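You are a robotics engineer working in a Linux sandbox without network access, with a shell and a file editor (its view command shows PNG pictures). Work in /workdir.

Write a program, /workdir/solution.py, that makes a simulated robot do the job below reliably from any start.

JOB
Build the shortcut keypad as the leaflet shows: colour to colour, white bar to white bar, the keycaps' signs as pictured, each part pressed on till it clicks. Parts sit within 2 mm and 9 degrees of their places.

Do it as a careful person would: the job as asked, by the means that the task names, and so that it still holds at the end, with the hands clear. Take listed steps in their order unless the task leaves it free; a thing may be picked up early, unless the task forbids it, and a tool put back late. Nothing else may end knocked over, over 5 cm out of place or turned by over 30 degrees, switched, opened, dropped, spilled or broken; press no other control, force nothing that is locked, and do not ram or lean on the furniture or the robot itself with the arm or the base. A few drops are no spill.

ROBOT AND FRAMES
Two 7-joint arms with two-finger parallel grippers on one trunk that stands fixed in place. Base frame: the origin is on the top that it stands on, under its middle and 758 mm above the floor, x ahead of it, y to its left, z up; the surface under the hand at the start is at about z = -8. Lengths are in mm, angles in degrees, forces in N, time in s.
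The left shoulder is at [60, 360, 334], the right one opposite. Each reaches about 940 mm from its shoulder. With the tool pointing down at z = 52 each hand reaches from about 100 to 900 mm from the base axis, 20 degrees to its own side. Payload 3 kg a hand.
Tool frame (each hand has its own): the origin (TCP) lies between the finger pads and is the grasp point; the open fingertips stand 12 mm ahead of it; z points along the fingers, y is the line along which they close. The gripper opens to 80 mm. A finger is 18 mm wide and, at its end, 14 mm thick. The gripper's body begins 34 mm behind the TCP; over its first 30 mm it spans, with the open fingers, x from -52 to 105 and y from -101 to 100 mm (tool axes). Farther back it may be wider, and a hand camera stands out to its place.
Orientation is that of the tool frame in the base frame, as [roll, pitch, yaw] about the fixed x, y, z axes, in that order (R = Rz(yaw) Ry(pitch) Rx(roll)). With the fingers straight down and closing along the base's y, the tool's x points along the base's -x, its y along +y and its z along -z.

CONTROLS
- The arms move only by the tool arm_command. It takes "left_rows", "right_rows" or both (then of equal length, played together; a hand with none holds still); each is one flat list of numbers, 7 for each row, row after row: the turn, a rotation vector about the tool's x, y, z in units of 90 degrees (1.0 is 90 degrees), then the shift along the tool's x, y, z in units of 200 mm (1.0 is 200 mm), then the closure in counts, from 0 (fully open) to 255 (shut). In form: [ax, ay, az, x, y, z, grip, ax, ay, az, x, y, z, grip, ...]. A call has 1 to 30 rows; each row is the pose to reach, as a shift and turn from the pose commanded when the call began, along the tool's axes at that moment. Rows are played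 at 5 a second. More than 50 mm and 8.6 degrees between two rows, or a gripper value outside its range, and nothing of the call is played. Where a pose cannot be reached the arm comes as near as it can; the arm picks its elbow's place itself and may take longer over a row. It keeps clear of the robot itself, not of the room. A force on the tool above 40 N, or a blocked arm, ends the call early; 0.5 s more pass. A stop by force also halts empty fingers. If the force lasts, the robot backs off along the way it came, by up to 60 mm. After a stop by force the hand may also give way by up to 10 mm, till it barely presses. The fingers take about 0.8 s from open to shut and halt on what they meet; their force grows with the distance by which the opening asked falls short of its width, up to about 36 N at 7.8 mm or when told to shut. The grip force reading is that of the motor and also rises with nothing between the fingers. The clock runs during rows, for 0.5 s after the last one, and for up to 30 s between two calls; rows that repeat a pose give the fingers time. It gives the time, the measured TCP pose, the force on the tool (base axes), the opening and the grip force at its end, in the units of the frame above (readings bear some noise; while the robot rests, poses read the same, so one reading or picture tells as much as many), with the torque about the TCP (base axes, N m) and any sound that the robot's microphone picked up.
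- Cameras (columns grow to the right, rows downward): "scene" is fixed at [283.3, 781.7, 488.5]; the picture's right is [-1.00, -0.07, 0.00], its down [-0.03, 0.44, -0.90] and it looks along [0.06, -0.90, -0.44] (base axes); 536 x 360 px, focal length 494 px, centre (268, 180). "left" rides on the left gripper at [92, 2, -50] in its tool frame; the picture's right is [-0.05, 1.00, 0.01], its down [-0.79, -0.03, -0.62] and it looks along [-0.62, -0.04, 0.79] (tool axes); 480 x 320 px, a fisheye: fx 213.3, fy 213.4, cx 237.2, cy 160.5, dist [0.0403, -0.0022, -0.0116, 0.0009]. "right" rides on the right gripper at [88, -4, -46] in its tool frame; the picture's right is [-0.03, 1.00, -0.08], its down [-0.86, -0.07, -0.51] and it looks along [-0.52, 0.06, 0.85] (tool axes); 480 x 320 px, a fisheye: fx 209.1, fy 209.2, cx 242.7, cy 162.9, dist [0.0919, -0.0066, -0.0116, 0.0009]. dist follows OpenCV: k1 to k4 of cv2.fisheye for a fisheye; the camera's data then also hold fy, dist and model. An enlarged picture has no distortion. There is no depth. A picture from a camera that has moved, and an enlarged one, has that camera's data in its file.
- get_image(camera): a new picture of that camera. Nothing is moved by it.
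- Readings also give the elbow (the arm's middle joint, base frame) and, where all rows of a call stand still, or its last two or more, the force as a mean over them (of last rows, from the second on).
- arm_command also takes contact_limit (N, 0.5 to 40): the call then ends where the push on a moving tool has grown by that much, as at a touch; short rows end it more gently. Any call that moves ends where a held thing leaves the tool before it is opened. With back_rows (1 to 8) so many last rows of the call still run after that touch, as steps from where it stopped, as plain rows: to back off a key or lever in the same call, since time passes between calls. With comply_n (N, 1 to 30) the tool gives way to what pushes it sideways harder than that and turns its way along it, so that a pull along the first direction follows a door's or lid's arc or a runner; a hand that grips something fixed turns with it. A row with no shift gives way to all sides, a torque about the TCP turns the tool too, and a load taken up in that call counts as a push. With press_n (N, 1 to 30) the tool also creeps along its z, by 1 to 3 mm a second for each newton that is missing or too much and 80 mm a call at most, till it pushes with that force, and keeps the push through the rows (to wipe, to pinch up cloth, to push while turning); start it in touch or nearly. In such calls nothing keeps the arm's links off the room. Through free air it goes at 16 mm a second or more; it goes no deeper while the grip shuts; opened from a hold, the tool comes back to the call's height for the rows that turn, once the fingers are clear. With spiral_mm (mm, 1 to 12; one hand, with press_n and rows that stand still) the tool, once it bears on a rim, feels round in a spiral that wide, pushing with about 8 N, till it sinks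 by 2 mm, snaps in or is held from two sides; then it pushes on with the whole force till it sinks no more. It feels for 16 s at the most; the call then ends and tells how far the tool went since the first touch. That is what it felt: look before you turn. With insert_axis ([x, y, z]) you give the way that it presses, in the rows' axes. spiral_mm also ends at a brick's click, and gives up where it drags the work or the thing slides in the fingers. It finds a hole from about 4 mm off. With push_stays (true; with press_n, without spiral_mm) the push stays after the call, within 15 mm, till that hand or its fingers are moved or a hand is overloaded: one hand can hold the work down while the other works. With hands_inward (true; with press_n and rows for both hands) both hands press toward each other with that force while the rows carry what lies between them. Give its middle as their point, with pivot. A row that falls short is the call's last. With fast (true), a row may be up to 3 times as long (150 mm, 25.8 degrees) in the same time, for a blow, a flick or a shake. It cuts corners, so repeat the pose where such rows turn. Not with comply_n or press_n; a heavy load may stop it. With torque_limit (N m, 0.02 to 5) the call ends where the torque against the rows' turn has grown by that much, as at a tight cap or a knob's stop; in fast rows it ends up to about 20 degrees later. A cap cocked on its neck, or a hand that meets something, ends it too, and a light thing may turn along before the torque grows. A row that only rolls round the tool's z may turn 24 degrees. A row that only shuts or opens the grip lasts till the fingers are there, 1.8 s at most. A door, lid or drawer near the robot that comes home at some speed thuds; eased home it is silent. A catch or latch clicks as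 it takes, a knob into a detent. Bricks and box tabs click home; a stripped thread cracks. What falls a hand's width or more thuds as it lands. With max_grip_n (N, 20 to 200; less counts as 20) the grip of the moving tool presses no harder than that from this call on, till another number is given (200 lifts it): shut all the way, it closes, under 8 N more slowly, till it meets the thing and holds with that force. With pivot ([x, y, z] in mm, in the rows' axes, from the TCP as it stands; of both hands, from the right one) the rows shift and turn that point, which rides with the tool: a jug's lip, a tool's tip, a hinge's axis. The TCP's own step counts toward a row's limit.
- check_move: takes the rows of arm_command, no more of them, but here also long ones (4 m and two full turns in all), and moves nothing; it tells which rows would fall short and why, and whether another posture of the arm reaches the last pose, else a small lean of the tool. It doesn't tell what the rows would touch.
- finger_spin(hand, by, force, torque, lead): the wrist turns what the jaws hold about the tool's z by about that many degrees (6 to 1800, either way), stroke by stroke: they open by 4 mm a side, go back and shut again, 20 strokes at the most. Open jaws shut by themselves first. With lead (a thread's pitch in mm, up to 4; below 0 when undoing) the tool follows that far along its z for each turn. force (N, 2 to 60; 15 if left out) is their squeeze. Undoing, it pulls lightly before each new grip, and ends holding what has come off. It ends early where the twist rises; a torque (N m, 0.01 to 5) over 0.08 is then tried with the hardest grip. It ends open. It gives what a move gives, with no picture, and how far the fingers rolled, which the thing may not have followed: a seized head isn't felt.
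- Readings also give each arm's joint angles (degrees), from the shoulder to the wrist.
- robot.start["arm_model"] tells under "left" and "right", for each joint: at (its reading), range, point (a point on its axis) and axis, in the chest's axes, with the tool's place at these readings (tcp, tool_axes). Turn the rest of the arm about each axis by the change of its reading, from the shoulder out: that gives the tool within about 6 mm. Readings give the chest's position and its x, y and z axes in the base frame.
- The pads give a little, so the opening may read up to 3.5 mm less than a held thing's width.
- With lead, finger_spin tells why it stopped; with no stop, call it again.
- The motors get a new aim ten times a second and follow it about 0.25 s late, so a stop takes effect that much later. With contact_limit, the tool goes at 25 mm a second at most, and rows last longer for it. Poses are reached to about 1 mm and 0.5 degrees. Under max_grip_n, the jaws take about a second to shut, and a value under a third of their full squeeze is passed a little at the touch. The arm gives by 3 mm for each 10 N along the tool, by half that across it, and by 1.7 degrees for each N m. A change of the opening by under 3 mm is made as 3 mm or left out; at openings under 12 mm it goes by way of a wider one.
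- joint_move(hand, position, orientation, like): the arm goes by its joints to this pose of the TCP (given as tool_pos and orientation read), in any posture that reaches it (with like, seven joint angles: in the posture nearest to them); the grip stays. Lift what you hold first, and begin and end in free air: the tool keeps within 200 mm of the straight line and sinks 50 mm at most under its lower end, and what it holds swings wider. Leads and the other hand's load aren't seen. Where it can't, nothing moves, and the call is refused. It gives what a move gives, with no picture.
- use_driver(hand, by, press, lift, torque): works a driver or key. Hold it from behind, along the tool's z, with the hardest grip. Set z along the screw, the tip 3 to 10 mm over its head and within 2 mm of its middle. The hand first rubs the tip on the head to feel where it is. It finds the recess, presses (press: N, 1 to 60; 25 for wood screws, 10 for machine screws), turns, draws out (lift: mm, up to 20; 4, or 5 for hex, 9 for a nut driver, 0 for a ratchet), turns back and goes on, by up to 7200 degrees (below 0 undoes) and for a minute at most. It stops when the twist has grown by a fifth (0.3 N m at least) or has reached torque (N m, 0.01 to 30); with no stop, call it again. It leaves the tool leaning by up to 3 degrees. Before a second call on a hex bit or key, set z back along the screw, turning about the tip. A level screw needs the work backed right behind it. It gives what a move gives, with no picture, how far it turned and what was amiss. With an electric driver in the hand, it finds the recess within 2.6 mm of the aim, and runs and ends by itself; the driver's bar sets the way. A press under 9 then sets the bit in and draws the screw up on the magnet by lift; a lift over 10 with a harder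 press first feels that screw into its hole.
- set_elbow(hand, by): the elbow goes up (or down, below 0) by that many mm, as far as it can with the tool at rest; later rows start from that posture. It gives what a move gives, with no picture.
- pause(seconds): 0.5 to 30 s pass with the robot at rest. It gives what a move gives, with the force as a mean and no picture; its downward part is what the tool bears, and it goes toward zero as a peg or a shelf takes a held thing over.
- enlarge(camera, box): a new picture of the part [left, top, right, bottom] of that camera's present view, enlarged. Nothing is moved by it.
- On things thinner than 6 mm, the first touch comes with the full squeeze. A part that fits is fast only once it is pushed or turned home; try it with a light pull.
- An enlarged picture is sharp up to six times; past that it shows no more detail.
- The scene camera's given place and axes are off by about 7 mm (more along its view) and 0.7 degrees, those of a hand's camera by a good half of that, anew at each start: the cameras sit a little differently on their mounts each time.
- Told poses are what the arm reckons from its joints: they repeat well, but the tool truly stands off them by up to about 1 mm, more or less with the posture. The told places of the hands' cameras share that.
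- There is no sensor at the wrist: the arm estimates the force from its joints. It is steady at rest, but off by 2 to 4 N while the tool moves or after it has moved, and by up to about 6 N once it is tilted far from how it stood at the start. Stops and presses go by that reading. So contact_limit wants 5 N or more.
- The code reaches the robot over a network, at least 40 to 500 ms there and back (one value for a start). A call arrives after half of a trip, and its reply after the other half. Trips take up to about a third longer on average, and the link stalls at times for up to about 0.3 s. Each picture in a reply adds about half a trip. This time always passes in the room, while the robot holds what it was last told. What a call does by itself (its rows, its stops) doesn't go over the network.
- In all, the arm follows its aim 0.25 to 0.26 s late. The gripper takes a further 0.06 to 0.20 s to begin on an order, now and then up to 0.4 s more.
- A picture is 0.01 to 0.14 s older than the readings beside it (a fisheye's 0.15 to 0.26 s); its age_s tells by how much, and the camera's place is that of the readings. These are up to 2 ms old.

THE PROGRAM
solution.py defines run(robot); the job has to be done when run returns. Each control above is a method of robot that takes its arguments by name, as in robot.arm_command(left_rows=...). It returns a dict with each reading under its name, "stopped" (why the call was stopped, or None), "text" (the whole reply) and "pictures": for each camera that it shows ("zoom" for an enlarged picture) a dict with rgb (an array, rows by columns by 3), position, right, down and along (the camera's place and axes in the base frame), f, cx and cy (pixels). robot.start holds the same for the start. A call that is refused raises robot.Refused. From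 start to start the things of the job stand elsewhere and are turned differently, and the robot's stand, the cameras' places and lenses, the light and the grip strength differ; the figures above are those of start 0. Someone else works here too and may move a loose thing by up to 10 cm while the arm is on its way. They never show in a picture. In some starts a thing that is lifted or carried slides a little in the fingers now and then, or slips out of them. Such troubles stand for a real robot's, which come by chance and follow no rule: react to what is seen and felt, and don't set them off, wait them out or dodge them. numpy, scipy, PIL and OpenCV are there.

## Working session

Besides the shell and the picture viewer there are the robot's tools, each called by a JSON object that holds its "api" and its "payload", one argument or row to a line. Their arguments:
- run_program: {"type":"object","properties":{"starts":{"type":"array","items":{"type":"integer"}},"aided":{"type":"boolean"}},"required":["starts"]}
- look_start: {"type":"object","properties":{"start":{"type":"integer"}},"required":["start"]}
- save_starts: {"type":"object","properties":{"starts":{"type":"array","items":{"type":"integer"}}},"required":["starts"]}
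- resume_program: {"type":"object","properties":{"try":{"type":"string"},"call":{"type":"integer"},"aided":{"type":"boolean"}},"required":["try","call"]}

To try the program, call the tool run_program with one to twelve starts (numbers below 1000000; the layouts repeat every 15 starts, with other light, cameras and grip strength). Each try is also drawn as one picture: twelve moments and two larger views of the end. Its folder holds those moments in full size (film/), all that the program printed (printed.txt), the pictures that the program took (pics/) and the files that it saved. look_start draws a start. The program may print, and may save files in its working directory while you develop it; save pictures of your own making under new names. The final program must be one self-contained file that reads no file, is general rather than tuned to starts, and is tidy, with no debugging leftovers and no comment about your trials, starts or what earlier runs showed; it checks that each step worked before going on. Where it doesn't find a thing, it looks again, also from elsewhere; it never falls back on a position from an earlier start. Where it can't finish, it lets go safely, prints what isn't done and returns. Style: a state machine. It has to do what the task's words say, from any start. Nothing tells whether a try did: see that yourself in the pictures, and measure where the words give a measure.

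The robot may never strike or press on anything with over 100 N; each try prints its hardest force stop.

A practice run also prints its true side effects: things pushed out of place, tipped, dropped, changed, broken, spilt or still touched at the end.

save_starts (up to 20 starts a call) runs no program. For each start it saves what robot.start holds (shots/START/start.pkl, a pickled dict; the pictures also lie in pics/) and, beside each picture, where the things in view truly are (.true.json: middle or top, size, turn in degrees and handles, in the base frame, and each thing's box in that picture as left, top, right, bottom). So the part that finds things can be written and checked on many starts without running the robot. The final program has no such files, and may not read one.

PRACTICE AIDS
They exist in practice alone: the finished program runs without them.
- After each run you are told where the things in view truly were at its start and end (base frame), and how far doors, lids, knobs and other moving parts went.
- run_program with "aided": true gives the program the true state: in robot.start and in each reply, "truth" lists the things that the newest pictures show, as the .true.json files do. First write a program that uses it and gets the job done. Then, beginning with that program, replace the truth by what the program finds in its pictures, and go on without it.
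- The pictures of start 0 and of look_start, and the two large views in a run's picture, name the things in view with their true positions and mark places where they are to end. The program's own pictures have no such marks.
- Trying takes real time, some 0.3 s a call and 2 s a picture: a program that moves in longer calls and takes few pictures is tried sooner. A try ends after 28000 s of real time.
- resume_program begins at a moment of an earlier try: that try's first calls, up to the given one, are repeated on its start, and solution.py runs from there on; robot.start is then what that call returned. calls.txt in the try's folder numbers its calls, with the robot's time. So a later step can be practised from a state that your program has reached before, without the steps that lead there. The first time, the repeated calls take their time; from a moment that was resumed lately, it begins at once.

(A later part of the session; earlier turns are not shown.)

```bash
cd /workdir && cat src/d_fit.py src/e_spot.py
```

```text
# ---------------------------------------------------------------- pictures and model fitting

GLARE = 200  # next to anything this bright, an edge counts whatever its colours


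def camera_pose(picture):
    left, _, right = np.linalg.svd(np.array([picture["right"], picture["down"], picture["along"]], float).T)
    pose = frame(picture["position"])
    pose[:3, :3] = left @ right
    return pose


class Mount:
    """Where a hand's camera sits on the tool: as told, and as calibrated."""

    def __init__(self, told):
        self.told = told
        self.true = told.copy()
        self.calibrated = False


class View:
    """An enlarged, and so undistorted, picture of a hand's camera."""

    def __init__(self, picture, mount, gap):
        self.rgb = np.ascontiguousarray(picture["rgb"], np.uint8)
        self.f = picture["f"]
        self.centre = np.array([picture["cx"], picture["cy"]]) - 0.5
        self.size = np.array(self.rgb.shape[1::-1])
        self.mount, self.gap = mount, gap
        self.tool = camera_pose(picture) @ inv(mount.told)
        self.log = np.log(self.rgb.astype(np.float32) + np.float32(6 + 0.15 * self.rgb.mean()))

    @property
    def camera(self):
        return self.tool @ self.mount.true

    def pixels(self, local):
        return local[..., :2] / np.maximum(local[..., 2:], 1.0) * self.f + self.centre

    def project(self, points):
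        return self.pixels(apply(inv(self.camera), points))

    def on_level(self, pixels, z):
        """Where the rays through these pixels meet the height z."""
        flat = (np.asarray(pixels, float) - self.centre) / self.f
        camera = self.camera
        rays = np.concatenate([flat, np.ones_like(flat[..., :1])], -1) @ camera[:3, :3].T
        return camera[:3, 3] + rays * (z - camera[2, 3]) / np.minimum(rays[..., 2:], -1e-3)

    def sample(self, image, pixels):
        columns, rows = np.clip(np.rint(pixels), 0, self.size - 1).astype(int).T
        return image[rows, columns]

    def shows(self, pixels, margin=3):
        return ((pixels > margin) & (pixels < self.size - 1 - margin)).all(-1)


def hidden(points, eye, solids):
    """Which points lie behind one of the convex solids, seen from the eye."""
    behind = np.zeros(len(points), bool)
    for walls in solids:
        start = points @ walls[:, :3].T + walls[:, 3] + 0.1
        rise = walls[:, :3] @ eye + walls[:, 3] + 0.1 - start
        meets = -start / np.where(abs(rise) < 1e-9, 1e-9, rise)
        behind |= np.where(rise < 0, meets, 0).max(1, initial=0) < np.where(rise >= 0, meets, 1).min(1, initial=1)
    return behind


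class Outline:
    """The edge points of a shape that a view shows; poses are in the camera's frame."""

    def __init__(self, view, shape, pose, blockers=()):
        table, eye = shape.table, inv(pose)[:3, 3]
        sight = unit(eye - table[:, :3])
        first, second = (table[:, 9:12] * sight).sum(1) > 0.03, (table[:, 12:15] * sight).sum(1) > 0.03
        keep = (first != second) | (first & (table[:, 17] > 0))
        keep[keep] = ~hidden(table[keep, :3], eye, shape.solids)
        facing = keep.sum()
        for other, other_pose in blockers:
            back = inv(other_pose)
            keep[keep] = ~hidden(apply(back @ pose, table[keep, :3]), back[:3, 3], other.solids)
        keep[keep] = view.shows(view.pixels(apply(pose, table[keep, :3])))
        table, sight, outer = table[keep], sight[keep], (first != second)[keep]
        across = unit(np.cross(table[:, 3:6], sight))
        across *= np.sign((across * table[:, 6:9]).sum(1))[:, None]
        bulge = np.where(outer[:, None], -across, unit(table[:, 9:12] + table[:, 12:15]))
        self.view = view
        self.in_sight = keep.sum() / max(facing, 1)
        self.points = table[:, :3] + bulge * table[:, 16:17]
        self.tint = table[:, 15].astype(int)
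        self.tints = shape.tints
        self.pixels = self.at(pose)
        along = unit(view.pixels(apply(pose, self.points + 0.1 * table[:, 3:6])) - self.pixels)
        normals = along[:, ::-1] * (1, -1)
        inward = view.pixels(apply(pose, self.points + 0.1 * across)) - self.pixels
        self.normals = normals * np.sign((normals * inward).sum(1))[:, None]
        depth = apply(pose, self.points)[:, 2].mean() if len(table) else pose[2, 3]
        self.px_per_mm = view.f / max(depth, 20.0)

    def at(self, pose):
        return self.view.pixels(apply(pose, self.points))

    def snap(self, reach):
        """Looks across each edge, up to reach pixels, for the picture's own edge."""
        if not len(self.points):
            self.targets, self.found = self.pixels, np.zeros(0, bool)
            return
        steps = np.arange(-np.ceil(reach) - 4, np.ceil(reach) + 4.1, 0.5)
        along = self.normals[:, ::-1] * (1, -1)
        profile = 0
        for side in np.linspace(-1, 1, 7) * np.clip(0.4 * self.px_per_mm, 1, 4):
            grid = ((self.pixels + side * along)[:, None] + steps[:, None] * self.normals[:, None]).astype(np.float32)
            profile = profile + cv2.remap(self.view.log, grid, None, cv2.INTER_LINEAR, borderMode=cv2.BORDER_REPLICATE)
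        slope = gaussian_filter1d(profile, 2.0, axis=1, order=1) * (2 / 7)
        wanted = np.array([contrasts(*t).T if t else np.zeros((3, 2)) for t in self.tints])[self.tint]
        steep = norm(slope, axis=2)
        tinted = (self.tint > 0) & (self.view.sample(self.view.rgb, self.pixels + steps[0] * self.normals).min(1) < GLARE)
        strength = np.sqrt(steep * np.where(tinted[:, None], (slope @ wanted).max(2).clip(0), steep))
        middle, inner = strength[:, 1:-1], steps[1:-1]
        peaks = (middle >= strength[:, :-2]) & (middle >= strength[:, 2:]) & (abs(inner) <= reach)
        merit = peaks * middle ** 0.7 * np.exp(-0.7 * (inner / reach) ** 2)
        k, rows = merit.argmax(1) + 1, np.arange(len(merit))
        before, top, after = strength[rows, k - 1], strength[rows, k], strength[rows, k + 1]
        offset = steps[k] + 0.25 * np.clip((before - after) / np.minimum(before - 2 * top + after, -1e-9), -1, 1)
        self.targets = self.pixels + offset[:, None] * self.normals
        self.found = peaks[rows, k - 1] & (top > 0.025)

    def errors(self, pose):
        return ((self.at(pose) - self.targets) * self.normals).sum(1)[self.found]

    def agreement(self, pose):
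        """The share of the edge points that lie on an edge of the picture; small marks weigh more."""
        close = abs(self.errors(pose)) < max(0.8, 0.2 * self.px_per_mm)
        weights = np.maximum(np.bincount(self.tint), 10.0)[self.tint] ** -0.7
        return weights[self.found][close].sum() / max(weights.sum(), 2)

    def chroma(self, colour):
        """The colour that the picture has just inside the edges of this paint."""
        painted = np.array([tint is not None and tint[0] == colour for tint in self.tints])[self.tint]
        inside = (self.pixels + 1.2 * self.px_per_mm * self.normals)[painted]
        return np.median(self.view.sample(self.view.log, inside) @ CHROMA, axis=0) if len(inside) else np.zeros(2)


def refine(terms, poses_of, start, spread, reaches=(1.0, 0.6, 0.4, 0.4), centre=None):
    """Moves the parameters till the shapes' edges lie on the pictures' edges.

    terms: (view, shape, blockers); poses_of(parameters) gives each term's pose in its camera's frame;
    spread: how far each parameter is expected to lie from centre (zero if left out).
    Gives the parameters and each term's agreement.
    """
    x, spread = np.array(start, float), np.asarray(spread, float)
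    centre = np.zeros(len(x)) if centre is None else centre
    for reach in reaches:
        outlines = [Outline(view, shape, pose, blockers) for (view, shape, blockers), pose in zip(terms, poses_of(x))]
        noise, tolerance = [], []
        for outline in outlines:
            pixels = max(reach * outline.px_per_mm, 1.5 + reach)
            outline.snap(pixels)
            noise += [max(0.7, 0.12 * outline.px_per_mm)] * outline.found.sum()
            tolerance += [pixels / 4] * outline.found.sum()

        def errors(at):
            return np.concatenate([outline.errors(pose) for outline, pose in zip(outlines, poses_of(at))])

        now = errors(x)
        slopes = np.array([(errors(x + 1e-3 * step) - now) / 1e-3 for step in np.eye(len(x))]).T
        change = np.zeros(len(x))
        for _ in range(6):
            weight = 1 / (1 + ((now + slopes @ change) / tolerance) ** 2) ** 2 / np.square(noise)
            change = -np.linalg.solve(slopes.T * weight @ slopes + np.diag(spread ** -2),
                                      slopes.T @ (weight * now) + (x - centre) / spread ** 2)
        x += change
    return x, [outline.agreement(pose) for outline, pose in zip(outlines, poses_of(x))]


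def edge_maps(image, tints):
    """For each tint and each of 16 directions, how much of an edge each pixel has (0 to 1)."""
    image = cv2.GaussianBlur(image, (0, 0), 0.7)
    gx, gy = cv2.Sobel(image, cv2.CV_32F, 1, 0, scale=0.125), cv2.Sobel(image, cv2.CV_32F, 0, 1, scale=0.125)
    maps = np.zeros((len(tints), 16) + image.shape[:2], np.float32)
    for i, tint in enumerate(tints):
        wanted = contrasts(*tint)[0].astype(np.float32) if tint else None
        dx, dy = (gx @ wanted, gy @ wanted) if tint else (gx, gy)
        slopes = [dx * float(np.cos(k * np.pi / 8)) + dy * float(np.sin(k * np.pi / 8)) for k in range(8)]
        slopes = slopes + [-s for s in slopes] if tint else [norm(s, axis=2) for s in slopes] * 2
        for k in range(16):
            excess = np.maximum(slopes[k] - abs(slopes[(k + 4) % 16]), 0)
            maps[i, k] = excess / (excess + 0.08)
    return maps


def search(view, shape, guesses, reach, grain, blockers=()):
    """Slides each guessed pose (camera frame) over the picture, up to reach mm in steps of grain mm.

    Gives (score, index of the guess, shift in pixels), best first.
    """
    outlines = [Outline(view, shape, guess, blockers) for guess in guesses]
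    seen = [outline for outline in outlines if len(outline.points) >= 8]
    if not seen:
        return []
    shrink = max(1.0, grain * seen[0].px_per_mm)
    half = int(np.ceil(reach * seen[0].px_per_mm / shrink))
    every = np.vstack([outline.pixels for outline in seen])
    corner = every.min(0) - (half + 2) * shrink
    extent = np.ceil((every.max(0) - corner) / shrink).astype(int) + half + 3
    warp = np.array([[shrink, 0, corner[0]], [0, shrink, corner[1]]])
    image = cv2.warpAffine(cv2.GaussianBlur(view.log, (0, 0), 0.4 * shrink), warp, (int(extent[0]), int(extent[1])),
                           flags=cv2.INTER_LINEAR | cv2.WARP_INVERSE_MAP, borderMode=cv2.BORDER_REPLICATE)
    windows = sliding_window_view(edge_maps(image, shape.tints), (2 * half + 1,) * 2, axis=(2, 3))
    results = []
    for index, outline in enumerate(outlines):
        if len(outline.points) < 8:
            continue
        some = np.unique(np.linspace(0, len(outline.points) - 1, 160).astype(int))
        cell = np.rint((outline.pixels[some] - corner) / shrink).astype(int) - half
        way = np.rint(bearing(outline.normals[some].T) / 22.5).astype(int) % 16
        votes = windows[outline.tint[some], way, cell[:, 1], cell[:, 0]].mean(0)
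        row, column = np.unravel_index(votes.argmax(), votes.shape)
        results.append((float(votes[row, column]), index, (np.array([column, row]) - half) * shrink))
    return sorted(results, key=lambda result: -result[0])



# ---------------------------------------------------------------- spotting things from far

def blurred(image, sigma):
    return cv2.GaussianBlur(image, (0, 0), sigma)


class TopView:
    """A view redrawn as seen from straight above, true to size at the height z."""

    GRAIN = 2.0

    def __init__(self, view, z):
        middle = view.on_level(view.size / 2, z)[:2]
        corners = view.on_level(view.size * oblong(1, 1, 0, 0.5, 0.5)[:, :2], z)[:, :2].clip(middle - 350, middle + 350)
        x, y = np.meshgrid(*(np.arange(low, high, self.GRAIN) for low, high in zip(corners.min(0), corners.max(0))))
        self.places = np.dstack([x, y, np.full_like(x, z)])
        pixels = view.project(self.places).astype(np.float32)
        smooth = blurred(view.log, 0.4 * self.GRAIN * view.f / (view.camera[2, 3] - z))
        self.log = cv2.remap(smooth, pixels, None, cv2.INTER_LINEAR, borderMode=cv2.BORDER_REPLICATE)
        self.chroma = self.log @ CHROMA - np.median(view.log @ CHROMA, axis=(0, 1)).clip(-0.12, 0.08)
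        self.valid = view.shows(pixels)

    def moved(self, image, offset):
        """At each place, what the image holds this far (mm) from it."""
        warp = np.c_[np.eye(2), -np.rint(offset[:2] / self.GRAIN)]
        return cv2.warpAffine(image, warp, image.shape[1::-1], flags=cv2.INTER_NEAREST, borderMode=cv2.BORDER_REPLICATE)

    def peaks(self, score, least):
        score = (score * self.valid).astype(np.float32)
        return list(zip(*np.nonzero((score >= cv2.dilate(score, np.ones((15, 15)))) & (score > least))))

    def ring(self, radius):
        """At each place, how much of an edge runs round it at this radius."""
        edges = edge_maps(self.log, [None])[0]
        return np.mean([self.moved(edge, offset) for edge, offset in zip(edges, disc(radius, 0, sides=16))], 0)

    def cases(self):
        """(score, pose) wherever the six colours lie as on the case."""
        wanted = np.array([unit(chroma_of(colour)) for colour in SOCKETS])
        wanted = ((wanted - wanted.mean(0)) / norm(wanted - wanted.mean(0))).astype(np.float32)
        chroma, yaws, scores = blurred(self.chroma, 6 / self.GRAIN), range(0, 360, 5), []
        for yaw in yaws:
            seen = np.array([self.moved(chroma, apply(upright((0, 0, 0), yaw), (*xy, 0))) for xy in SOCKETS.values()])
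            seen -= seen.mean(0)
            scores.append(np.einsum("kijc,kc->ij", seen, wanted) / np.sqrt(np.einsum("kijc,kijc->ij", seen, seen) + 0.02))
        best, which = np.max(scores, 0), np.argmax(scores, 0)
        return [(best[at], upright(self.places[at], yaws[which[at]])) for at in self.peaks(best, 0.55)]

    def parts(self, part):
        """(score, pose) wherever a patch of the part's colour and size stands out."""
        chroma = blurred(self.chroma, 3 / self.GRAIN)
        log = blurred(self.log - 0.85 * self.log.mean(2, keepdims=True), 2.5 / self.GRAIN)
        likeness = grey = np.exp(-(norm(chroma - (-0.03, -0.06), axis=2) / 0.3) ** 2)
        if part.colour:
            paint = chroma_of(part.colour)
            likeness = np.exp(-(chroma @ (unit(paint)[::-1] * (1, -1)) / 0.17) ** 2)
            likeness *= np.clip(chroma @ paint / (0.8 * paint @ paint), 0, 1) ** 2
        if part.kind == "switch":  # a tipped one may show little but its dark base
            brightness = blurred(self.log.mean(2), 3 / self.GRAIN)
            likeness = np.maximum(likeness, grey * np.clip(blurred(brightness, 10 / self.GRAIN) - brightness, 0, 0.3))
        steps = [norm(self.moved(log, offset) - log, axis=2) for offset in disc(part.extent[0] / 2 + 6, 0, sides=12)]
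        apart = np.sort(steps, axis=0)[:8].mean(0)
        apart /= apart + 0.25
        score = likeness * ((apart + self.ring(part.extent[0] / 2) - self.ring(4)) / 2 if part.round else apart)
        return [(score[at], frame(self.places[at])) for at in self.peaks(score, 0.08)]


def densest(spots, near):
    """The middle of the strongest cluster of (score, pose); those far from the point near count less."""
    places = np.array([near] + [pose[:3, 3] for _, pose in spots])
    weights = np.array([0.01] + [score for score, _ in spots]) / (1 + (norm(places - near, axis=1) / 350) ** 4)
    middle = places[((norm(places[:, None] - places, axis=2) < 110) @ weights ** 2).argmax()]
    for _ in range(2):
        middle = np.average(places, 0, weights * (norm(places - middle, axis=1) < 125))
    return middle


def stereo_points(views):
    """Points on the edges of whatever stands about, by matching views from different places."""
    greys, masks = [], []
    for view in views:
        grey = blurred(view.log.mean(2), 0.8)
        greys.append(grey - blurred(grey, 3))
        mask = np.ones(grey.shape, np.uint8)
        corners = view.pixels(apply(inv(view.mount.true), finger_shape(view.gap).corners))
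        for finger in np.split(corners.clip(-5000, 5000).astype(np.int32), 2):
            cv2.fillConvexPoly(mask, cv2.convexHull(finger), 0)
        masks.append(cv2.erode(mask, np.ones((15, 15))))
    clouds = []
    for view, grey, mask in zip(views, greys, masks):
        texture, eye = blurred(grey ** 2, 2.5), view.camera[2, 3]
        heights = eye - 1 / np.linspace(1 / (eye + 50), 1 / (0.35 * eye), 200)
        square, costs = view.size / 2 + oblong(100, 100, 0)[:, :2], []
        for z in heights:
            misfits = []
            for other, other_grey, other_mask in zip(views, greys, masks):
                if other is not view:
                    warp = cv2.getPerspectiveTransform(np.float32(other.project(view.on_level(square, z))), np.float32(square))
                    seen = cv2.warpPerspective(np.where(other_mask, other_grey, 3), warp, grey.shape[::-1], borderValue=3)
                    misfits.append(np.minimum(blurred((seen - grey) ** 2, 2.5) / (texture + 1e-6), 1))
            costs.append(np.uint8(255 * (np.sum(misfits, 0) - np.max(misfits, 0)) / (len(misfits) - 1)))
        rows, columns = np.nonzero((mask > 0) & (texture > 0.007 ** 2))
        costs = np.array([cost[rows, columns] for cost in costs]).T
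        best = costs.argmin(1)
        rival = np.where(abs(np.arange(len(heights)) - best[:, None]) > 4, costs, 255).min(1)
        sure = (costs.min(1) < 64) & (costs.min(1) < 0.4 * rival)
        clouds.append(view.on_level(np.c_[columns, rows][sure], heights[best[sure], None]))
    points = np.vstack(clouds)
    witnesses = sum(cKDTree(cloud).query(points)[0] < 4 for cloud in clouds if len(cloud))
    return np.unique(np.rint(points[witnesses >= 2] / 3), axis=0) * 3
```

```bash
cd /workdir && cat src/f_arm.py
```

```text
# ---------------------------------------------------------------- arms

DOWN = np.diag([-1.0, 1.0, -1.0, 1.0])
FINGERTIP = 12.0
WRIST = 207.0
STIFFNESS = 3.3


def tool_pose(position, heading, tilt=0.0):
    """Fingers down, the camera looking toward heading; a tilt turns its look further down."""
    return upright(position, heading) @ frame(turn=(0, tilt, 0)) @ DOWN


class Trouble(Exception):
    """A step did not work out."""


class Linkage:
    """An arm's joints: where they put the tool, and which postures leave it free to move on."""

    SPARE = np.array([30, 20, 30, 7, 30, 15, 25])

    def __init__(self, model, chest):
        self.axes, self.points, self.zero = np.array(model["axis"]), np.add(model["point"], chest), np.array(model["at"])
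        self.low, self.high = np.transpose(model["range"])
        self.tool = frame(np.add(model["tcp"], chest))
        self.tool[:3, :3] = np.transpose(model["tool_axes"])

    def place(self, joints):
        pose = np.eye(4)
        for axis, point, angle in zip(self.axes, self.points, joints - self.zero):
            pose = pose @ frame(point, axis * angle) @ frame(-point)
        return pose @ self.tool

    def cramps(self, joints):
        """How near each joint is to its end, how far the upper arm is wound round and leans aside,
        and how far the wrist is wound round and bent back."""
        nearness = np.maximum(1 - np.minimum(joints - self.low, self.high - joints) / self.SPARE, 0)
        return np.r_[3 * nearness ** 2, joints[2] / 70, joints[1] * np.sin(np.radians(joints[2])) / 20,
                     max(abs(joints[4]) - 100, 0) / 25, min(joints[5], 0) / 8]

    def eased(self, tool, seed, pull):
        """The easiest posture for this pose of the tool; the stronger the pull, the nearer it stays to the seed."""
        def misfit(joints):
            error = inv(tool) @ self.place(joints)
            return np.r_[error[:3, 3] / 2, turn_of(error), self.cramps(joints), pull * (joints - seed)]

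        return least_squares(misfit, seed, max_nfev=30).x

    def easier(self, joints, tool, free):
        """A clearly easier posture for this pose, if there is one on whose way the tool sways only where it is free."""
        cramp = norm(self.cramps(joints))
        if cramp < 0.6:
            return None
        outward = self.axes[0, 2] * bearing(tool[:3, 3] - self.points[0])
        postures = [self.eased(tool, np.r_[outward, 10, 0, 150, side, 30, joints[6]], 0) for side in (-30, 30)]
        postures += [self.eased(tool, joints, pull) for pull in (0.004, 0.012, 0.03, 0.06)]
        postures = [posture for posture in postures if norm(self.cramps(posture)) < cramp - 0.3]
        postures.sort(key=lambda posture: norm(self.cramps(posture)) + norm(posture - joints) / 500)
        return next((posture for posture in postures if all(free(self.place(way)) for way in np.linspace(joints, posture, 9))), None)


class Arm:
    def __init__(self, robot, side):
        self.robot, self.side = robot, side
        self.reading = robot.start
        self.linkage = Linkage(robot.start["arm_model"][side], robot.start["chest position"])
        self.root = self.linkage.points[0]
        self.shoulder = self.root[:2]
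        self.wrist_sense = np.sign(self.linkage.axes[6, 2])
        self.easy_heading = (self.linkage.low[6] + self.linkage.high[6]) / 2 * self.wrist_sense
        self.lens = robot.start["pictures"][side]
        self.mount = Mount(inv(self.pose) @ camera_pose(self.lens))
        self.opening, self.unloaded = self.gap, self.force
        self.clicked = self.holding = False

    @property
    def pose(self):
        pose = frame(self.reading[self.side + "_tool_pos"])
        pose[:3, :3] = Rotation.from_euler("xyz", self.reading[self.side + "_orientation"], degrees=True).as_matrix()
        return pose

    @property
    def gap(self):
        return self.reading[self.side + "_finger_gap"]

    @property
    def joints(self):
        return np.array(self.reading[self.side + "_joint angles"], float)

    @property
    def cramp(self):
        return norm(self.linkage.cramps(self.joints))

    @property
    def force(self):
        return np.array(self.reading[self.side + "_wrist_force"])

    @property
    def give(self):
        """The step aside that takes off a push from the side."""
        push = (self.force - self.unloaded)[:2]
        return 0.13 * max(norm(push) - 0.7, 0) * unit(push)

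    def radius(self, point):
        return norm(point[..., :2] - self.shoulder, axis=-1)

    def handy(self, point):
        """The nearest place (x, y) over which the hand can rise and turn freely."""
        return self.shoulder + unit(point[:2] - self.shoulder) * np.clip(self.radius(point), 350, 600)

    def slack(self, tool):
        """By how much (mm) this pose lies within reach, neither too near the shoulder nor too far from it."""
        x, y, z = apply(inv(tool), self.root) + (0, 0, WRIST)
        return min(norm((x, y, z * (2.2 if z < 0 else 1.5))) - 280, 660 - np.hypot(np.hypot(x, y) - 88, z))

    def twist(self, pose):
        """How far the wrist is turned from the middle of its range at this pose."""
        return wrap(yaw_of(pose @ DOWN) - bearing(pose[:2, 3] - self.shoulder) - self.easy_heading)

    def path(self, *stations, step=35.0, turn=8.0):
        """Poses from here through the stations, within the wrist's range and clear of the arm's own foot."""
        twist = self.joints[6] * self.wrist_sense - self.easy_heading
        ends, poses = [], []
        for pose in (self.pose,) + stations:
            change = wrap(self.twist(pose) - twist)
            twist = self.twist(pose) if ends and abs(change) > 20 else twist + change
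            heading = bearing(pose[:2, 3] - self.shoulder) + self.easy_heading + twist
            ends.append(np.r_[pose[:3, 3], heading, turn_of(upright((0, 0, 0), -heading) @ pose @ DOWN)])
        for start, end in zip(ends, ends[1:]):
            span = end - start
            count = int(max(norm(span[:3]) / step, norm(span[3:]) / turn)) + 1
            closest = min(self.radius(start), self.radius(end), 300)
            for now in start + np.outer(np.arange(1, count + 1) / count, span):
                now[:2] = self.shoulder + unit(now[:2] - self.shoulder) * max(self.radius(now), closest)
                poses.append(upright(now[:3], now[3]) @ frame(turn=now[4:]) @ DOWN)
        return poses

    def rows(self, poses):
        back, closure = inv(self.pose), round(255 * (1 - np.clip(self.opening, 0, 80) / 80))
        numbers, last = [], np.zeros(3)
        for step in back @ np.array(poses):
            turn = turn_of(step)
            last = min(turn, turn - 360 * unit(turn), key=lambda either: norm(either - last))
            numbers += [float(v) for v in (*last / 90, *step[:3, 3] / 200, closure)]
        return {self.side + "_rows": numbers}

    def note(self, reading):
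        self.reading = reading
        self.clicked |= any(word in str(reading.get("heard")) for word in ("snap", "click"))
        self.holding &= self.gap > self.opening + 0.5 and "left the tool" not in str(reading["stopped"])

    def play(self, poses, **options):
        """Plays the poses as rows; gives the reason if they were stopped."""
        for first in range(0, len(poses) - 1, 29):
            self.note(self.robot.arm_command(**self.rows(poses[first:first + 30]), **options))
            if self.reading["stopped"]:
                break
        return self.reading["stopped"]

    def reaches(self, *stations):
        """Whether the arm can pass through these poses from where it is."""
        poses = self.path(*stations)
        try:
            return "short" not in self.robot.check_move(**self.rows(poses[::-(len(poses) // 30 + 1)][::-1]))["text"]
        except self.robot.Refused:
            return False

    def go(self, *stations, step=35.0, slack=4):
        """Moves through free air by way of these poses and settles at the last, within slack mm and degrees."""
        goal = stations[-1]
        for way in (stations, (goal,)):
            stopped = self.play(self.path(*way, goal, step=step))
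            if stopped:
                raise Trouble(stopped)
            if alike(self.pose, goal, slack, slack):
                self.unloaded = self.force
                return
            if not alike(self.pose, goal, 20, 10):
                break
        raise Trouble("the arm fell short of its pose")

    def relax(self, place, free=lambda tool: True):
        """Eases the posture, with the tool ending at this place, as rows wind the arm up and stall at the ends of its joints."""
        goal = frame(place - self.pose[:3, 3]) @ self.pose
        for _ in range(4):
            before = self.joints
            offset = self.pose @ inv(self.linkage.place(before))
            like = self.linkage.easier(before, inv(offset) @ goal, lambda tool: free(offset @ tool))
            if like is None:
                break
            with suppress(self.robot.Refused):
                self.note(self.robot.joint_move(hand=self.side, position=place.tolist(),
                                                orientation=self.reading[self.side + "_orientation"], like=like.tolist()))
            if norm(self.joints - like) > norm(before - like) / 2:
                break

    def centre(self, goal, tolerance):
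        """Brings the tool right over the goal by little hops, as the joints stick at small moves and then overshoot."""
        for hop in range(8):
            error = np.r_[(self.pose - goal)[:2, 3], 0]
            if norm(error) < tolerance + 0.05 * hop:
                break
            over = frame(0.45 * error * (hop > 0)) @ at_height(goal, self.pose[2, 3])
            self.go(raised(over, 2), over)

    def rise(self, by, aside=(0, 0), step=None, **options):
        """Goes up (or down) in short rows; gives the reason of a stop."""
        end = frame((*aside, by)) @ self.pose
        return self.play(self.path(end, end, step=step or max(1.0, abs(by) / 8)), **options)

    def feel(self):
        """Feels round for the way in, and pushes in lightly."""
        self.play([self.pose] * 6, press_n=12, spiral_mm=2, insert_axis=[float(v) for v in -self.pose[2, :3]])

    def press(self, force, lowest):
        """Pushes straight down, harder by steps, till something clicks or this force or height is reached; then eases off."""
        given = np.zeros(2)
        for _ in range(13):
            missing = force - self.force[2]
            if self.clicked or missing < 2 or self.pose[2, 3] < lowest:
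                break
            given += self.give
            if self.rise(-np.clip(missing, 4, 7) / STIFFNESS, self.give):
                break
        self.ease(-given)

    def ease(self, back=(0, 0)):
        """Takes the push off, with this step back from giving way."""
        for aside in (back, (0, 0), (0, 0)):
            if self.force[2] > self.unloaded[2] + 4.5:
                self.rise((self.force[2] - self.unloaded[2] - 1) / STIFFNESS, aside)

    def open(self, opening):
        self.opening, self.holding = opening, False
        self.play([self.pose] * 2)

    def grip(self, width):
        """Closes no further than a firm hold takes, so that nothing is squeezed out of the fingers."""
        self.open(0.79 * width)
        self.holding = self.opening + 0.8 < self.gap < width + 2

    def look(self, points):
        """An enlarged picture that shows these points."""
        local = apply(inv(self.pose @ self.mount.true), points)
        local[:, 2] = np.maximum(local[:, 2], 0.5 * norm(local[:, :2], axis=1))
        lens, size = self.lens, np.array(self.lens["rgb"].shape[1::-1])
        matrix = np.array([[lens["f"], 0, lens["cx"]], [0, lens["fy"], lens["cy"]], [0, 0, 1]])
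        pixels = cv2.fisheye.projectPoints(local[None], np.zeros(3), np.zeros(3), matrix,
                                           np.array(lens["dist"], float))[0][0]
        low = np.clip(pixels.min(0), 0, size - 40)
        high = np.clip(pixels.max(0), low + 40, size)
        reply = self.robot.enlarge(camera=self.side, box=[int(v) for v in (*low, *high)])
        return View(reply["pictures"]["zoom"], self.mount, self.gap)

    def aimed(self, target, distance, heading, tilt):
        """The tool pose at which the camera looks at the target from this distance."""
        camera = tool_pose((0, 0, 0), heading, tilt) @ self.mount.true
        return tool_pose(target - camera[:3, 3] - distance * camera[:3, 2], heading, tilt)

    def park(self):
        """Goes high over the shoulder, out of the other arm's way."""
        parked = tool_pose((self.shoulder[0] + 150, self.shoulder[1], 700), 0)
        if not alike(self.pose, parked, 60, 60):
            high = tool_pose((*self.handy(self.pose[:3, 3]), 520), yaw_of(self.pose @ DOWN))
            for station in (high, parked):
                self.go(station, slack=100)
                self.relax(self.pose[:3, 3])
```

```bash
cd /workdir && cat src/g_bench.py
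```

```text
# ---------------------------------------------------------------- what is known of the desk

SURE, CLEAR = 0.5, 0.75
RESTING = (5, 5, 3, 0.1, 0.1, 10)
LYING = (5, 5, 3, 0.7, 0.7, 10)
LOOSE = (5, 5, 5, 3, 3, 5)
LEANING = (4, 4, 4, 10, 10, 10)


def best(fits, near=None):
    """The fit that agrees most; lying far from the pose near counts against it."""
    def merit(fit):
        step = np.eye(4) if near is None else inv(near) @ fit[0]
        return fit[1] - 0.008 * norm(turn_of(step)) - 0.008 * norm(step[:3, 3]) ** 2

    return max(fits, key=merit)


class Bench:
    def __init__(self):
        self.case, self.board = Thing("case", case_shape()), Thing("board", board_shape())
        self.parts = leaflet_steps()
        self.size = 1.0
        self.level = 15.0
        self.touched = False
        self.room = np.zeros((0, 3))
        self.decoys, self.certain = [], None
        self.paints = {colour: chroma_of(colour) for colour in SOCKETS}

    def points(self, pose, nominal):
        return apply(pose, np.multiply(nominal, self.size))

    def centre(self, thing):
        return self.points(thing.pose, thing.middle)

    def seat(self, part):
        return self.case.pose @ frame(part.seat * self.size)

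    def floors(self):
        return self.level + self.size * np.array(FLOORS)

    def floor_under(self, point, margin):
        """The height of the board's or the case's top if the point lies over it, or within the margin of it; else of the desk."""
        for thing, z in zip((self.board, self.case), self.floors()):
            if thing.pose is None or (abs(apply(inv(thing.pose), point) / self.size - thing.middle) < thing.extent / 2 + margin)[:2].all():
                return z
        return self.floors().min()

    def underside(self, part, pose):
        return self.points(pose, part.shape.corners)[:, 2].min() - part.shape.corners[:, 2].min()

    def laid(self, part, attitude, place):
        """The pose in which the part, turned as the attitude is, rests with its middle over the place."""
        x, y, _ = self.points(attitude, part.middle)
        return frame(np.subtract(place, (x, y, self.underside(part, attitude)))) @ attitude

    def on_desk(self, part, pose):
        return self.underside(part, pose) < self.floors().min() + 6

    def walls(self):
        return np.vstack([self.points(thing.pose, walls) for thing, walls in ((self.case, CASE_WALLS), (self.board, BOARD_WALLS))
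                          if thing.pose is not None])

    def hub(self):
        """The middle of the work."""
        places = np.array([self.centre(thing) for thing in self.parts + [self.case]])
        return (places.min(0) + places.max(0)) / 2

    def place_case(self, pose):
        self.case.pose, self.case.found = upright(pose[:3, 3], yaw_of(pose)), True
        for part in self.parts:
            if part.seated:
                part.pose = self.seat(part)

    def seen(self, view, pose):
        return inv(view.camera) @ pose @ scaled(self.size)

    def blockers(self, view, thing):
        """The fingers and the other parts in the view."""
        others = [part for part in self.parts if part.found and part is not thing
                  and view.shows(view.project(self.centre(part)), -250)]
        return [(finger_shape(view.gap), inv(view.mount.true))] + [(p.shape, self.seen(view, p.pose)) for p in others]

    def settle(self, view, thing, guess, spread, reaches=(1.2, 0.7, 0.4, 0.4)):
        """The pose near the guess that fits the view, and how well (0 to 1)."""
        pivot, idle = guess[:3, 3], guess[:3, 2] * thing.round

        def moved(x):
            return frame(pivot + x[:3], x[3:] - idle * (idle @ x[3:])) @ frame(-pivot) @ guess

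        x, (agreement,) = refine([(view, thing.shape, self.blockers(view, thing))],
                                 lambda x: [self.seen(view, moved(x))], np.zeros(6), spread, reaches)
        return moved(x), agreement

    def find(self, view, thing, guesses, reach, spread, tries=1, grain=0.7):
        """Like settle, for the best of many guesses that may be up to reach mm off; a tie goes to the first guess."""
        ranked = search(view, thing.shape, [self.seen(view, guess) for guess in guesses], reach, grain,
                        self.blockers(view, thing))
        starts = []
        for _, index, shift in ranked:
            if len(starts) < tries and not any(alike(guesses[index], start, np.inf, 40)
                                               and abs(tilt_of(guesses[index]) - tilt_of(start)) < 5 for start in starts):
                middle = self.points(guesses[index], thing.shape.table[:, :3].mean(0))
                starts.append(frame(view.on_level(view.project(middle) + shift, middle[2]) - middle) @ guesses[index])
        fits = [self.settle(view, thing, start, spread, (1.7 * grain, grain, 0.5, 0.4)) for start in starts]
        fits.append(self.settle(view, thing, guesses[0], spread, (0.7, 0.5, 0.4)))
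        return max(fits, key=lambda fit: fit[1] + 0.04 * alike(fit[0], guesses[0], np.inf, 20))

    def levelled(self, view, thing, pose, by):
        """The pose moved along the line of sight till it is higher by this much."""
        middle = self.points(pose, thing.shape.table[:, :3].mean(0))
        sight = middle - view.camera[:3, 3]
        return frame(sight * by / sight[2]) @ pose

    def grounded(self, view, part, pose):
        """The pose put on the floor under it, or on another, if the view leaves that much doubt about its height."""
        middle, underside = self.points(pose, part.middle), self.underside(part, pose)
        error = self.floor_under(middle, 0) - underside
        if abs(error) > 0.02 * norm(middle - view.camera[:3, 3]):
            error = min(self.floors() - underside, key=abs)
            error *= abs(error) < 1.8 or self.on_desk(part, pose)
        return self.levelled(view, part, pose, error)

    def fathom(self, view, part, pose, spread, near=None):
        """Settles the part from several distances, which its outline tells least; a knob, whose rims lie close, also from aside."""
        starts = [self.levelled(view, part, pose, by) for by in (0, -0.8, 0.8, -1.8, 1.8)]
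        starts += [frame(aside) @ pose for aside in disc(0.9, 0, sides=6) if part.round]
        return best((self.settle(view, part, start, spread, (0.8, 0.6, 0.4, 0.4)) for start in starts), near)

    def find_loose(self, view, part, last, reach, may_have_fallen=True):
        """The part near its last pose: standing at that height, unless it fits far better lying or on another floor."""
        turns = [(0, 0, yaw_of(last) + wrap(turn, part.period)) for turn in range(0, part.period, 7)]
        on_end = [frame(turn=turn) for turn in (turns[:1] + [(180, 0, 0)] * may_have_fallen if part.round else turns)]
        ways = [(on_end, RESTING, 4, 0), (part.lying, LYING, 12, 0.05), ([last] + part.leaning, LEANING, 6, 0.15)]
        if tilt_of(last) > TIPPED:
            ways.insert(0, ([last], LYING, 1, 0.05))
        height, fits = self.underside(part, last), [(last, 0)]
        heights = [height] + [z for z in self.floors() if abs(z - height) > 1]
        for (attitudes, spread, tries, handicap), z in itertools.product(ways, heights):
            x, y, _ = self.points(self.levelled(view, part, last, z - height), part.middle)
            guesses = [self.laid(part, attitude, (x, y, z)) for attitude in attitudes]
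            pose, agreement = self.find(view, part, guesses, reach, spread, tries)
            if agreement > 0.6 * SURE:
                pose, agreement = self.fathom(view, part, pose, spread)
            fits.append((pose, agreement - handicap - self.flaws(view, part, pose)))
            if fits[-1][1] > CLEAR or not may_have_fallen:
                break
        pose, agreement = best(fits)
        pose = self.grounded(view, part, pose) if may_have_fallen else self.levelled(view, part, pose, height - pose[2, 3])
        if tilt_of(pose) < TIPPED:
            return upright(pose[:3, 3], yaw_of(pose)), agreement
        rolls = range(0, 360, 180 if part.kind == "display" else 90)
        return min((spun(pose, roll) for roll in rolls), key=lambda same: norm(turn_of(inv(last) @ same))), agreement

    def find_again(self, view, part, reach):
        """Like find_loose; but a pose that was seen clearly holds against a view in which the part is dim or half hidden."""
        pose, agreement = self.find_loose(view, part, part.pose, reach)
        if agreement > CLEAR - 0.05:
            self.certain = pose
        elif part.pose is self.certain and not (agreement > SURE and alike(pose, part.pose, 5, 12)):
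            if self.settle(view, part, part.pose, LYING)[1] > max(agreement, SURE) - 0.2:
                return part.pose, CLEAR
        return pose, agreement

    def find_held(self, view, part, held):
        """The part in the fingers, in which it may have slid and swung from its pose held."""
        last = view.tool @ held
        fits = [self.settle(view, part, last, LOOSE), self.find(view, part, [last], 2.5, LOOSE, grain=0.3)]
        if best(fits, last)[1] < CLEAR + 0.1:
            pads = frame((0, 0, FINGERTIP - 2))
            fits += [self.settle(view, part, view.tool @ pads @ frame((x, 0, z), (0, swing, 0)) @ inv(pads) @ held, LOOSE)
                     for x in (-4, -2, 0, 2, 4) for z in (0, 2.5) for swing in (-18, -9, 0, 9, 18)]
        return self.fathom(view, part, best(fits, last)[0], LOOSE, last)

    def flaws(self, view, part, pose):
        """What it costs a fit that much of the part is out of sight, that its hue is not that of its socket,
        that it is sunk or afloat, or that another part is in plain sight at its place."""
        outline = Outline(view, part.shape, self.seen(view, pose), self.blockers(view, part))
        middle, underside = self.points(pose, part.middle), self.underside(part, pose)
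        cost = 2 * max(0.6 - outline.in_sight, 0)
        if part.colour:
            chroma, wanted = outline.chroma(part.colour), self.paints[part.colour]
            cost += (norm(chroma - wanted * np.clip(chroma @ wanted / (wanted @ wanted), 0.4, 2)) / 0.6) ** 2
        if self.board.pose is not None:
            cost += np.clip((self.floor_under(middle, -3) - 7 - underside) / 20, 0, 0.4)
            cost += np.clip((underside - 11 - self.floor_under(middle, 5)) / 40, 0, 0.15)
        for other in self.parts:
            apart = norm(view.project(self.centre(other)) - view.project(middle)) / outline.px_per_mm
            if other.seated and apart < 10:
                _, (plain,) = refine([(view, other.shape, ())], lambda x: [self.seen(view, frame(x) @ other.pose)], np.zeros(3), (2, 2, 1))
                cost += max(plain - SURE, 0)
        return cost

    def give_up_place(self, part):
        part.found = False
        self.decoys.append(self.centre(part))

    def doubt(self, part, place):
        """What it costs a sighting to lie far from where the part should be, or where one has proved false."""
        return (norm((place - part.expected)[:2]) / 400) ** 2 + 0.15 * sum(norm((place - d)[:2]) < 12 for d in self.decoys)

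    def share_out(self, parts, sightings):
        """Gives each of the parts a place of its own from the sightings, (part, merit, pose), where there is one."""
        taken = [self.centre(other) for other in self.parts if other.found and other not in parts]
        places, merits, poses = [], np.zeros((len(parts), len(sightings))), {}
        for part, merit, pose in sorted(sightings, key=lambda sighting: sighting[1]):
            middle = self.points(pose, part.middle)
            if all(norm(middle - other) > 8 for other in taken):
                column = next((k for k, place in enumerate(places) if norm(middle - place) < 10), len(places))
                places[column:column + 1] = [middle]
                merits[parts.index(part), column], poses[part, column] = merit ** 2, pose
        columns = dict(zip(*linear_sum_assignment(-merits)))
        for row, part in enumerate(parts):
            part.found = (part, columns.get(row)) in poses
            part.pose = poses.get((part, columns.get(row)), part.pose)

    def find_board(self, view):
        """The board's outline round the parts that stand on it."""
        middle, (length, width), yaw = cv2.minAreaRect(np.float32([part.pose[:2, 3] for part in self.parts if part.found]))
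        guesses = [upright((*middle, self.floors()[0]), yaw + 90 * (length < width) + wrap(turn, 30)) for turn in range(30)]
        pose, agreement = self.find(view, self.board, guesses, 35, RESTING, grain=2.0)
        self.board.pose = at_height(pose, self.floors()[0]) if agreement > 0.8 * SURE else guesses[0]

    def find_case(self, view, guess, reach, yaws):
        """The case near a rough guess, whatever its distance."""
        sight = guess[:3, 3] - view.camera[:3, 3]
        guesses = [frame(sight * farther) @ spun(guess, yaw) for yaw in yaws for farther in np.linspace(-0.12, 0.12, 9)]
        pose, _ = self.find(view, self.case, guesses, reach, (20, 20, 20, 0.5, 0.5, 5), grain=1.2)
        return self.settle(view, self.case, pose, (20, 20, 20, 1, 1, 5))

    def track_case(self, view, reach):
        """Updates the case, and with it the camera's height, from a close view; it is lost if it isn't within reach mm."""
        pose, agreement = self.find(view, self.case, [at_height(self.case.pose, self.level)], reach, (3, 3, 0.15, 0.02, 0.02, 2))
        if agreement < SURE * (0.7 if alike(pose, self.case.pose, 1.2, 1) else 1):
            self.case.found = False
            raise Trouble("the case is not where it was")
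        drift = 0.4 * np.clip(pose[2, 3] - self.level, -0.5, 0.5)
        view.mount.true = raised(view.mount.true, drift)
        self.place_case(raised(pose, -drift))

    def calibrate(self, mount, sightings):
        """Finds the camera's true mount and the case's pose and size from (view, the case in that camera's frame)."""
        views, guess, sample = [view for view, _ in sightings], self.case.pose, self.case.shape.table[::10, :3]
        spread = np.r_[4, 4, 4, 0.5, 0.5, 0.5, 15, 15, 15, 9, 5, [0.3, 0.3, 0.3, 0.05, 0.05, 0.05] * len(views)]

        def poses_of(x):
            case = guess @ upright(x[6:9], x[9]) @ scaled(1 + x[10] / 100)
            return [inv(view.tool @ frame(play[:3], play[3:]) @ mount.told @ frame(x[:3], x[3:6])) @ case
                    for view, play in zip(views, x[11:].reshape(-1, 6))]

        def misfit(x):
            offsets = [view.pixels(apply(pose, sample)) - view.pixels(apply(sighted, sample))
                       for pose, (view, sighted) in zip(poses_of(x), sightings)]
            return np.r_[3 * np.ravel(offsets), x / spread]

        x = least_squares(misfit, np.zeros(len(spread)), x_scale=spread, max_nfev=20).x
        terms = [(view, self.case.shape, self.blockers(view, self.case)) for view in views]
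        x, agreements = refine(terms, poses_of, x, spread, (0.6, 0.4))
        if min(agreements) < 0.8 * SURE or abs(x[11:]).max() > 1.5:
            raise Trouble("the views of the case disagree")
        mount.true, mount.calibrated = mount.told @ frame(x[:3], x[3:6]), True
        self.size = 1 + x[10] / 100
        self.place_case(guess @ upright(x[6:9], x[9]))
        outlines = [Outline(view, shape, pose, blockers) for (view, shape, blockers), pose in zip(terms, poses_of(x))]
        if self.touched:
            felt, self.level = self.level, self.case.pose[2, 3]
            self.correct_height(mount, felt - self.level)
        else:
            self.level = self.case.pose[2, 3]
            self.paints = {colour: np.median([outline.chroma(colour) for outline in outlines], 0) for colour in SOCKETS}

    def correct_height(self, mount, error):
        mount.true = raised(mount.true, -error)
        self.level += error
        self.place_case(raised(self.case.pose, error))

    def stand_off(self, view, part, pose):
        """How far a part seen at this pose has yet to go into its seat; None if it hasn't entered it."""
        seat = self.seat(part)
        middle = self.points(pose, part.middle)
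        sight, offset = unit(middle - view.camera[:3, 3]), middle - self.points(seat, part.middle)
        offset -= sight * np.clip(offset[:2] @ sight[:2] / (sight[:2] @ sight[:2]), -2.5, 2.5)
        turn = inv(seat) @ pose
        turned = max(tilt_of(turn), 0 if part.round else abs(wrap(yaw_of(turn), part.period)))
        return offset[2] if norm(offset[:2]) < 1.2 and turned < 8 and offset[2] < part.entry else None
```

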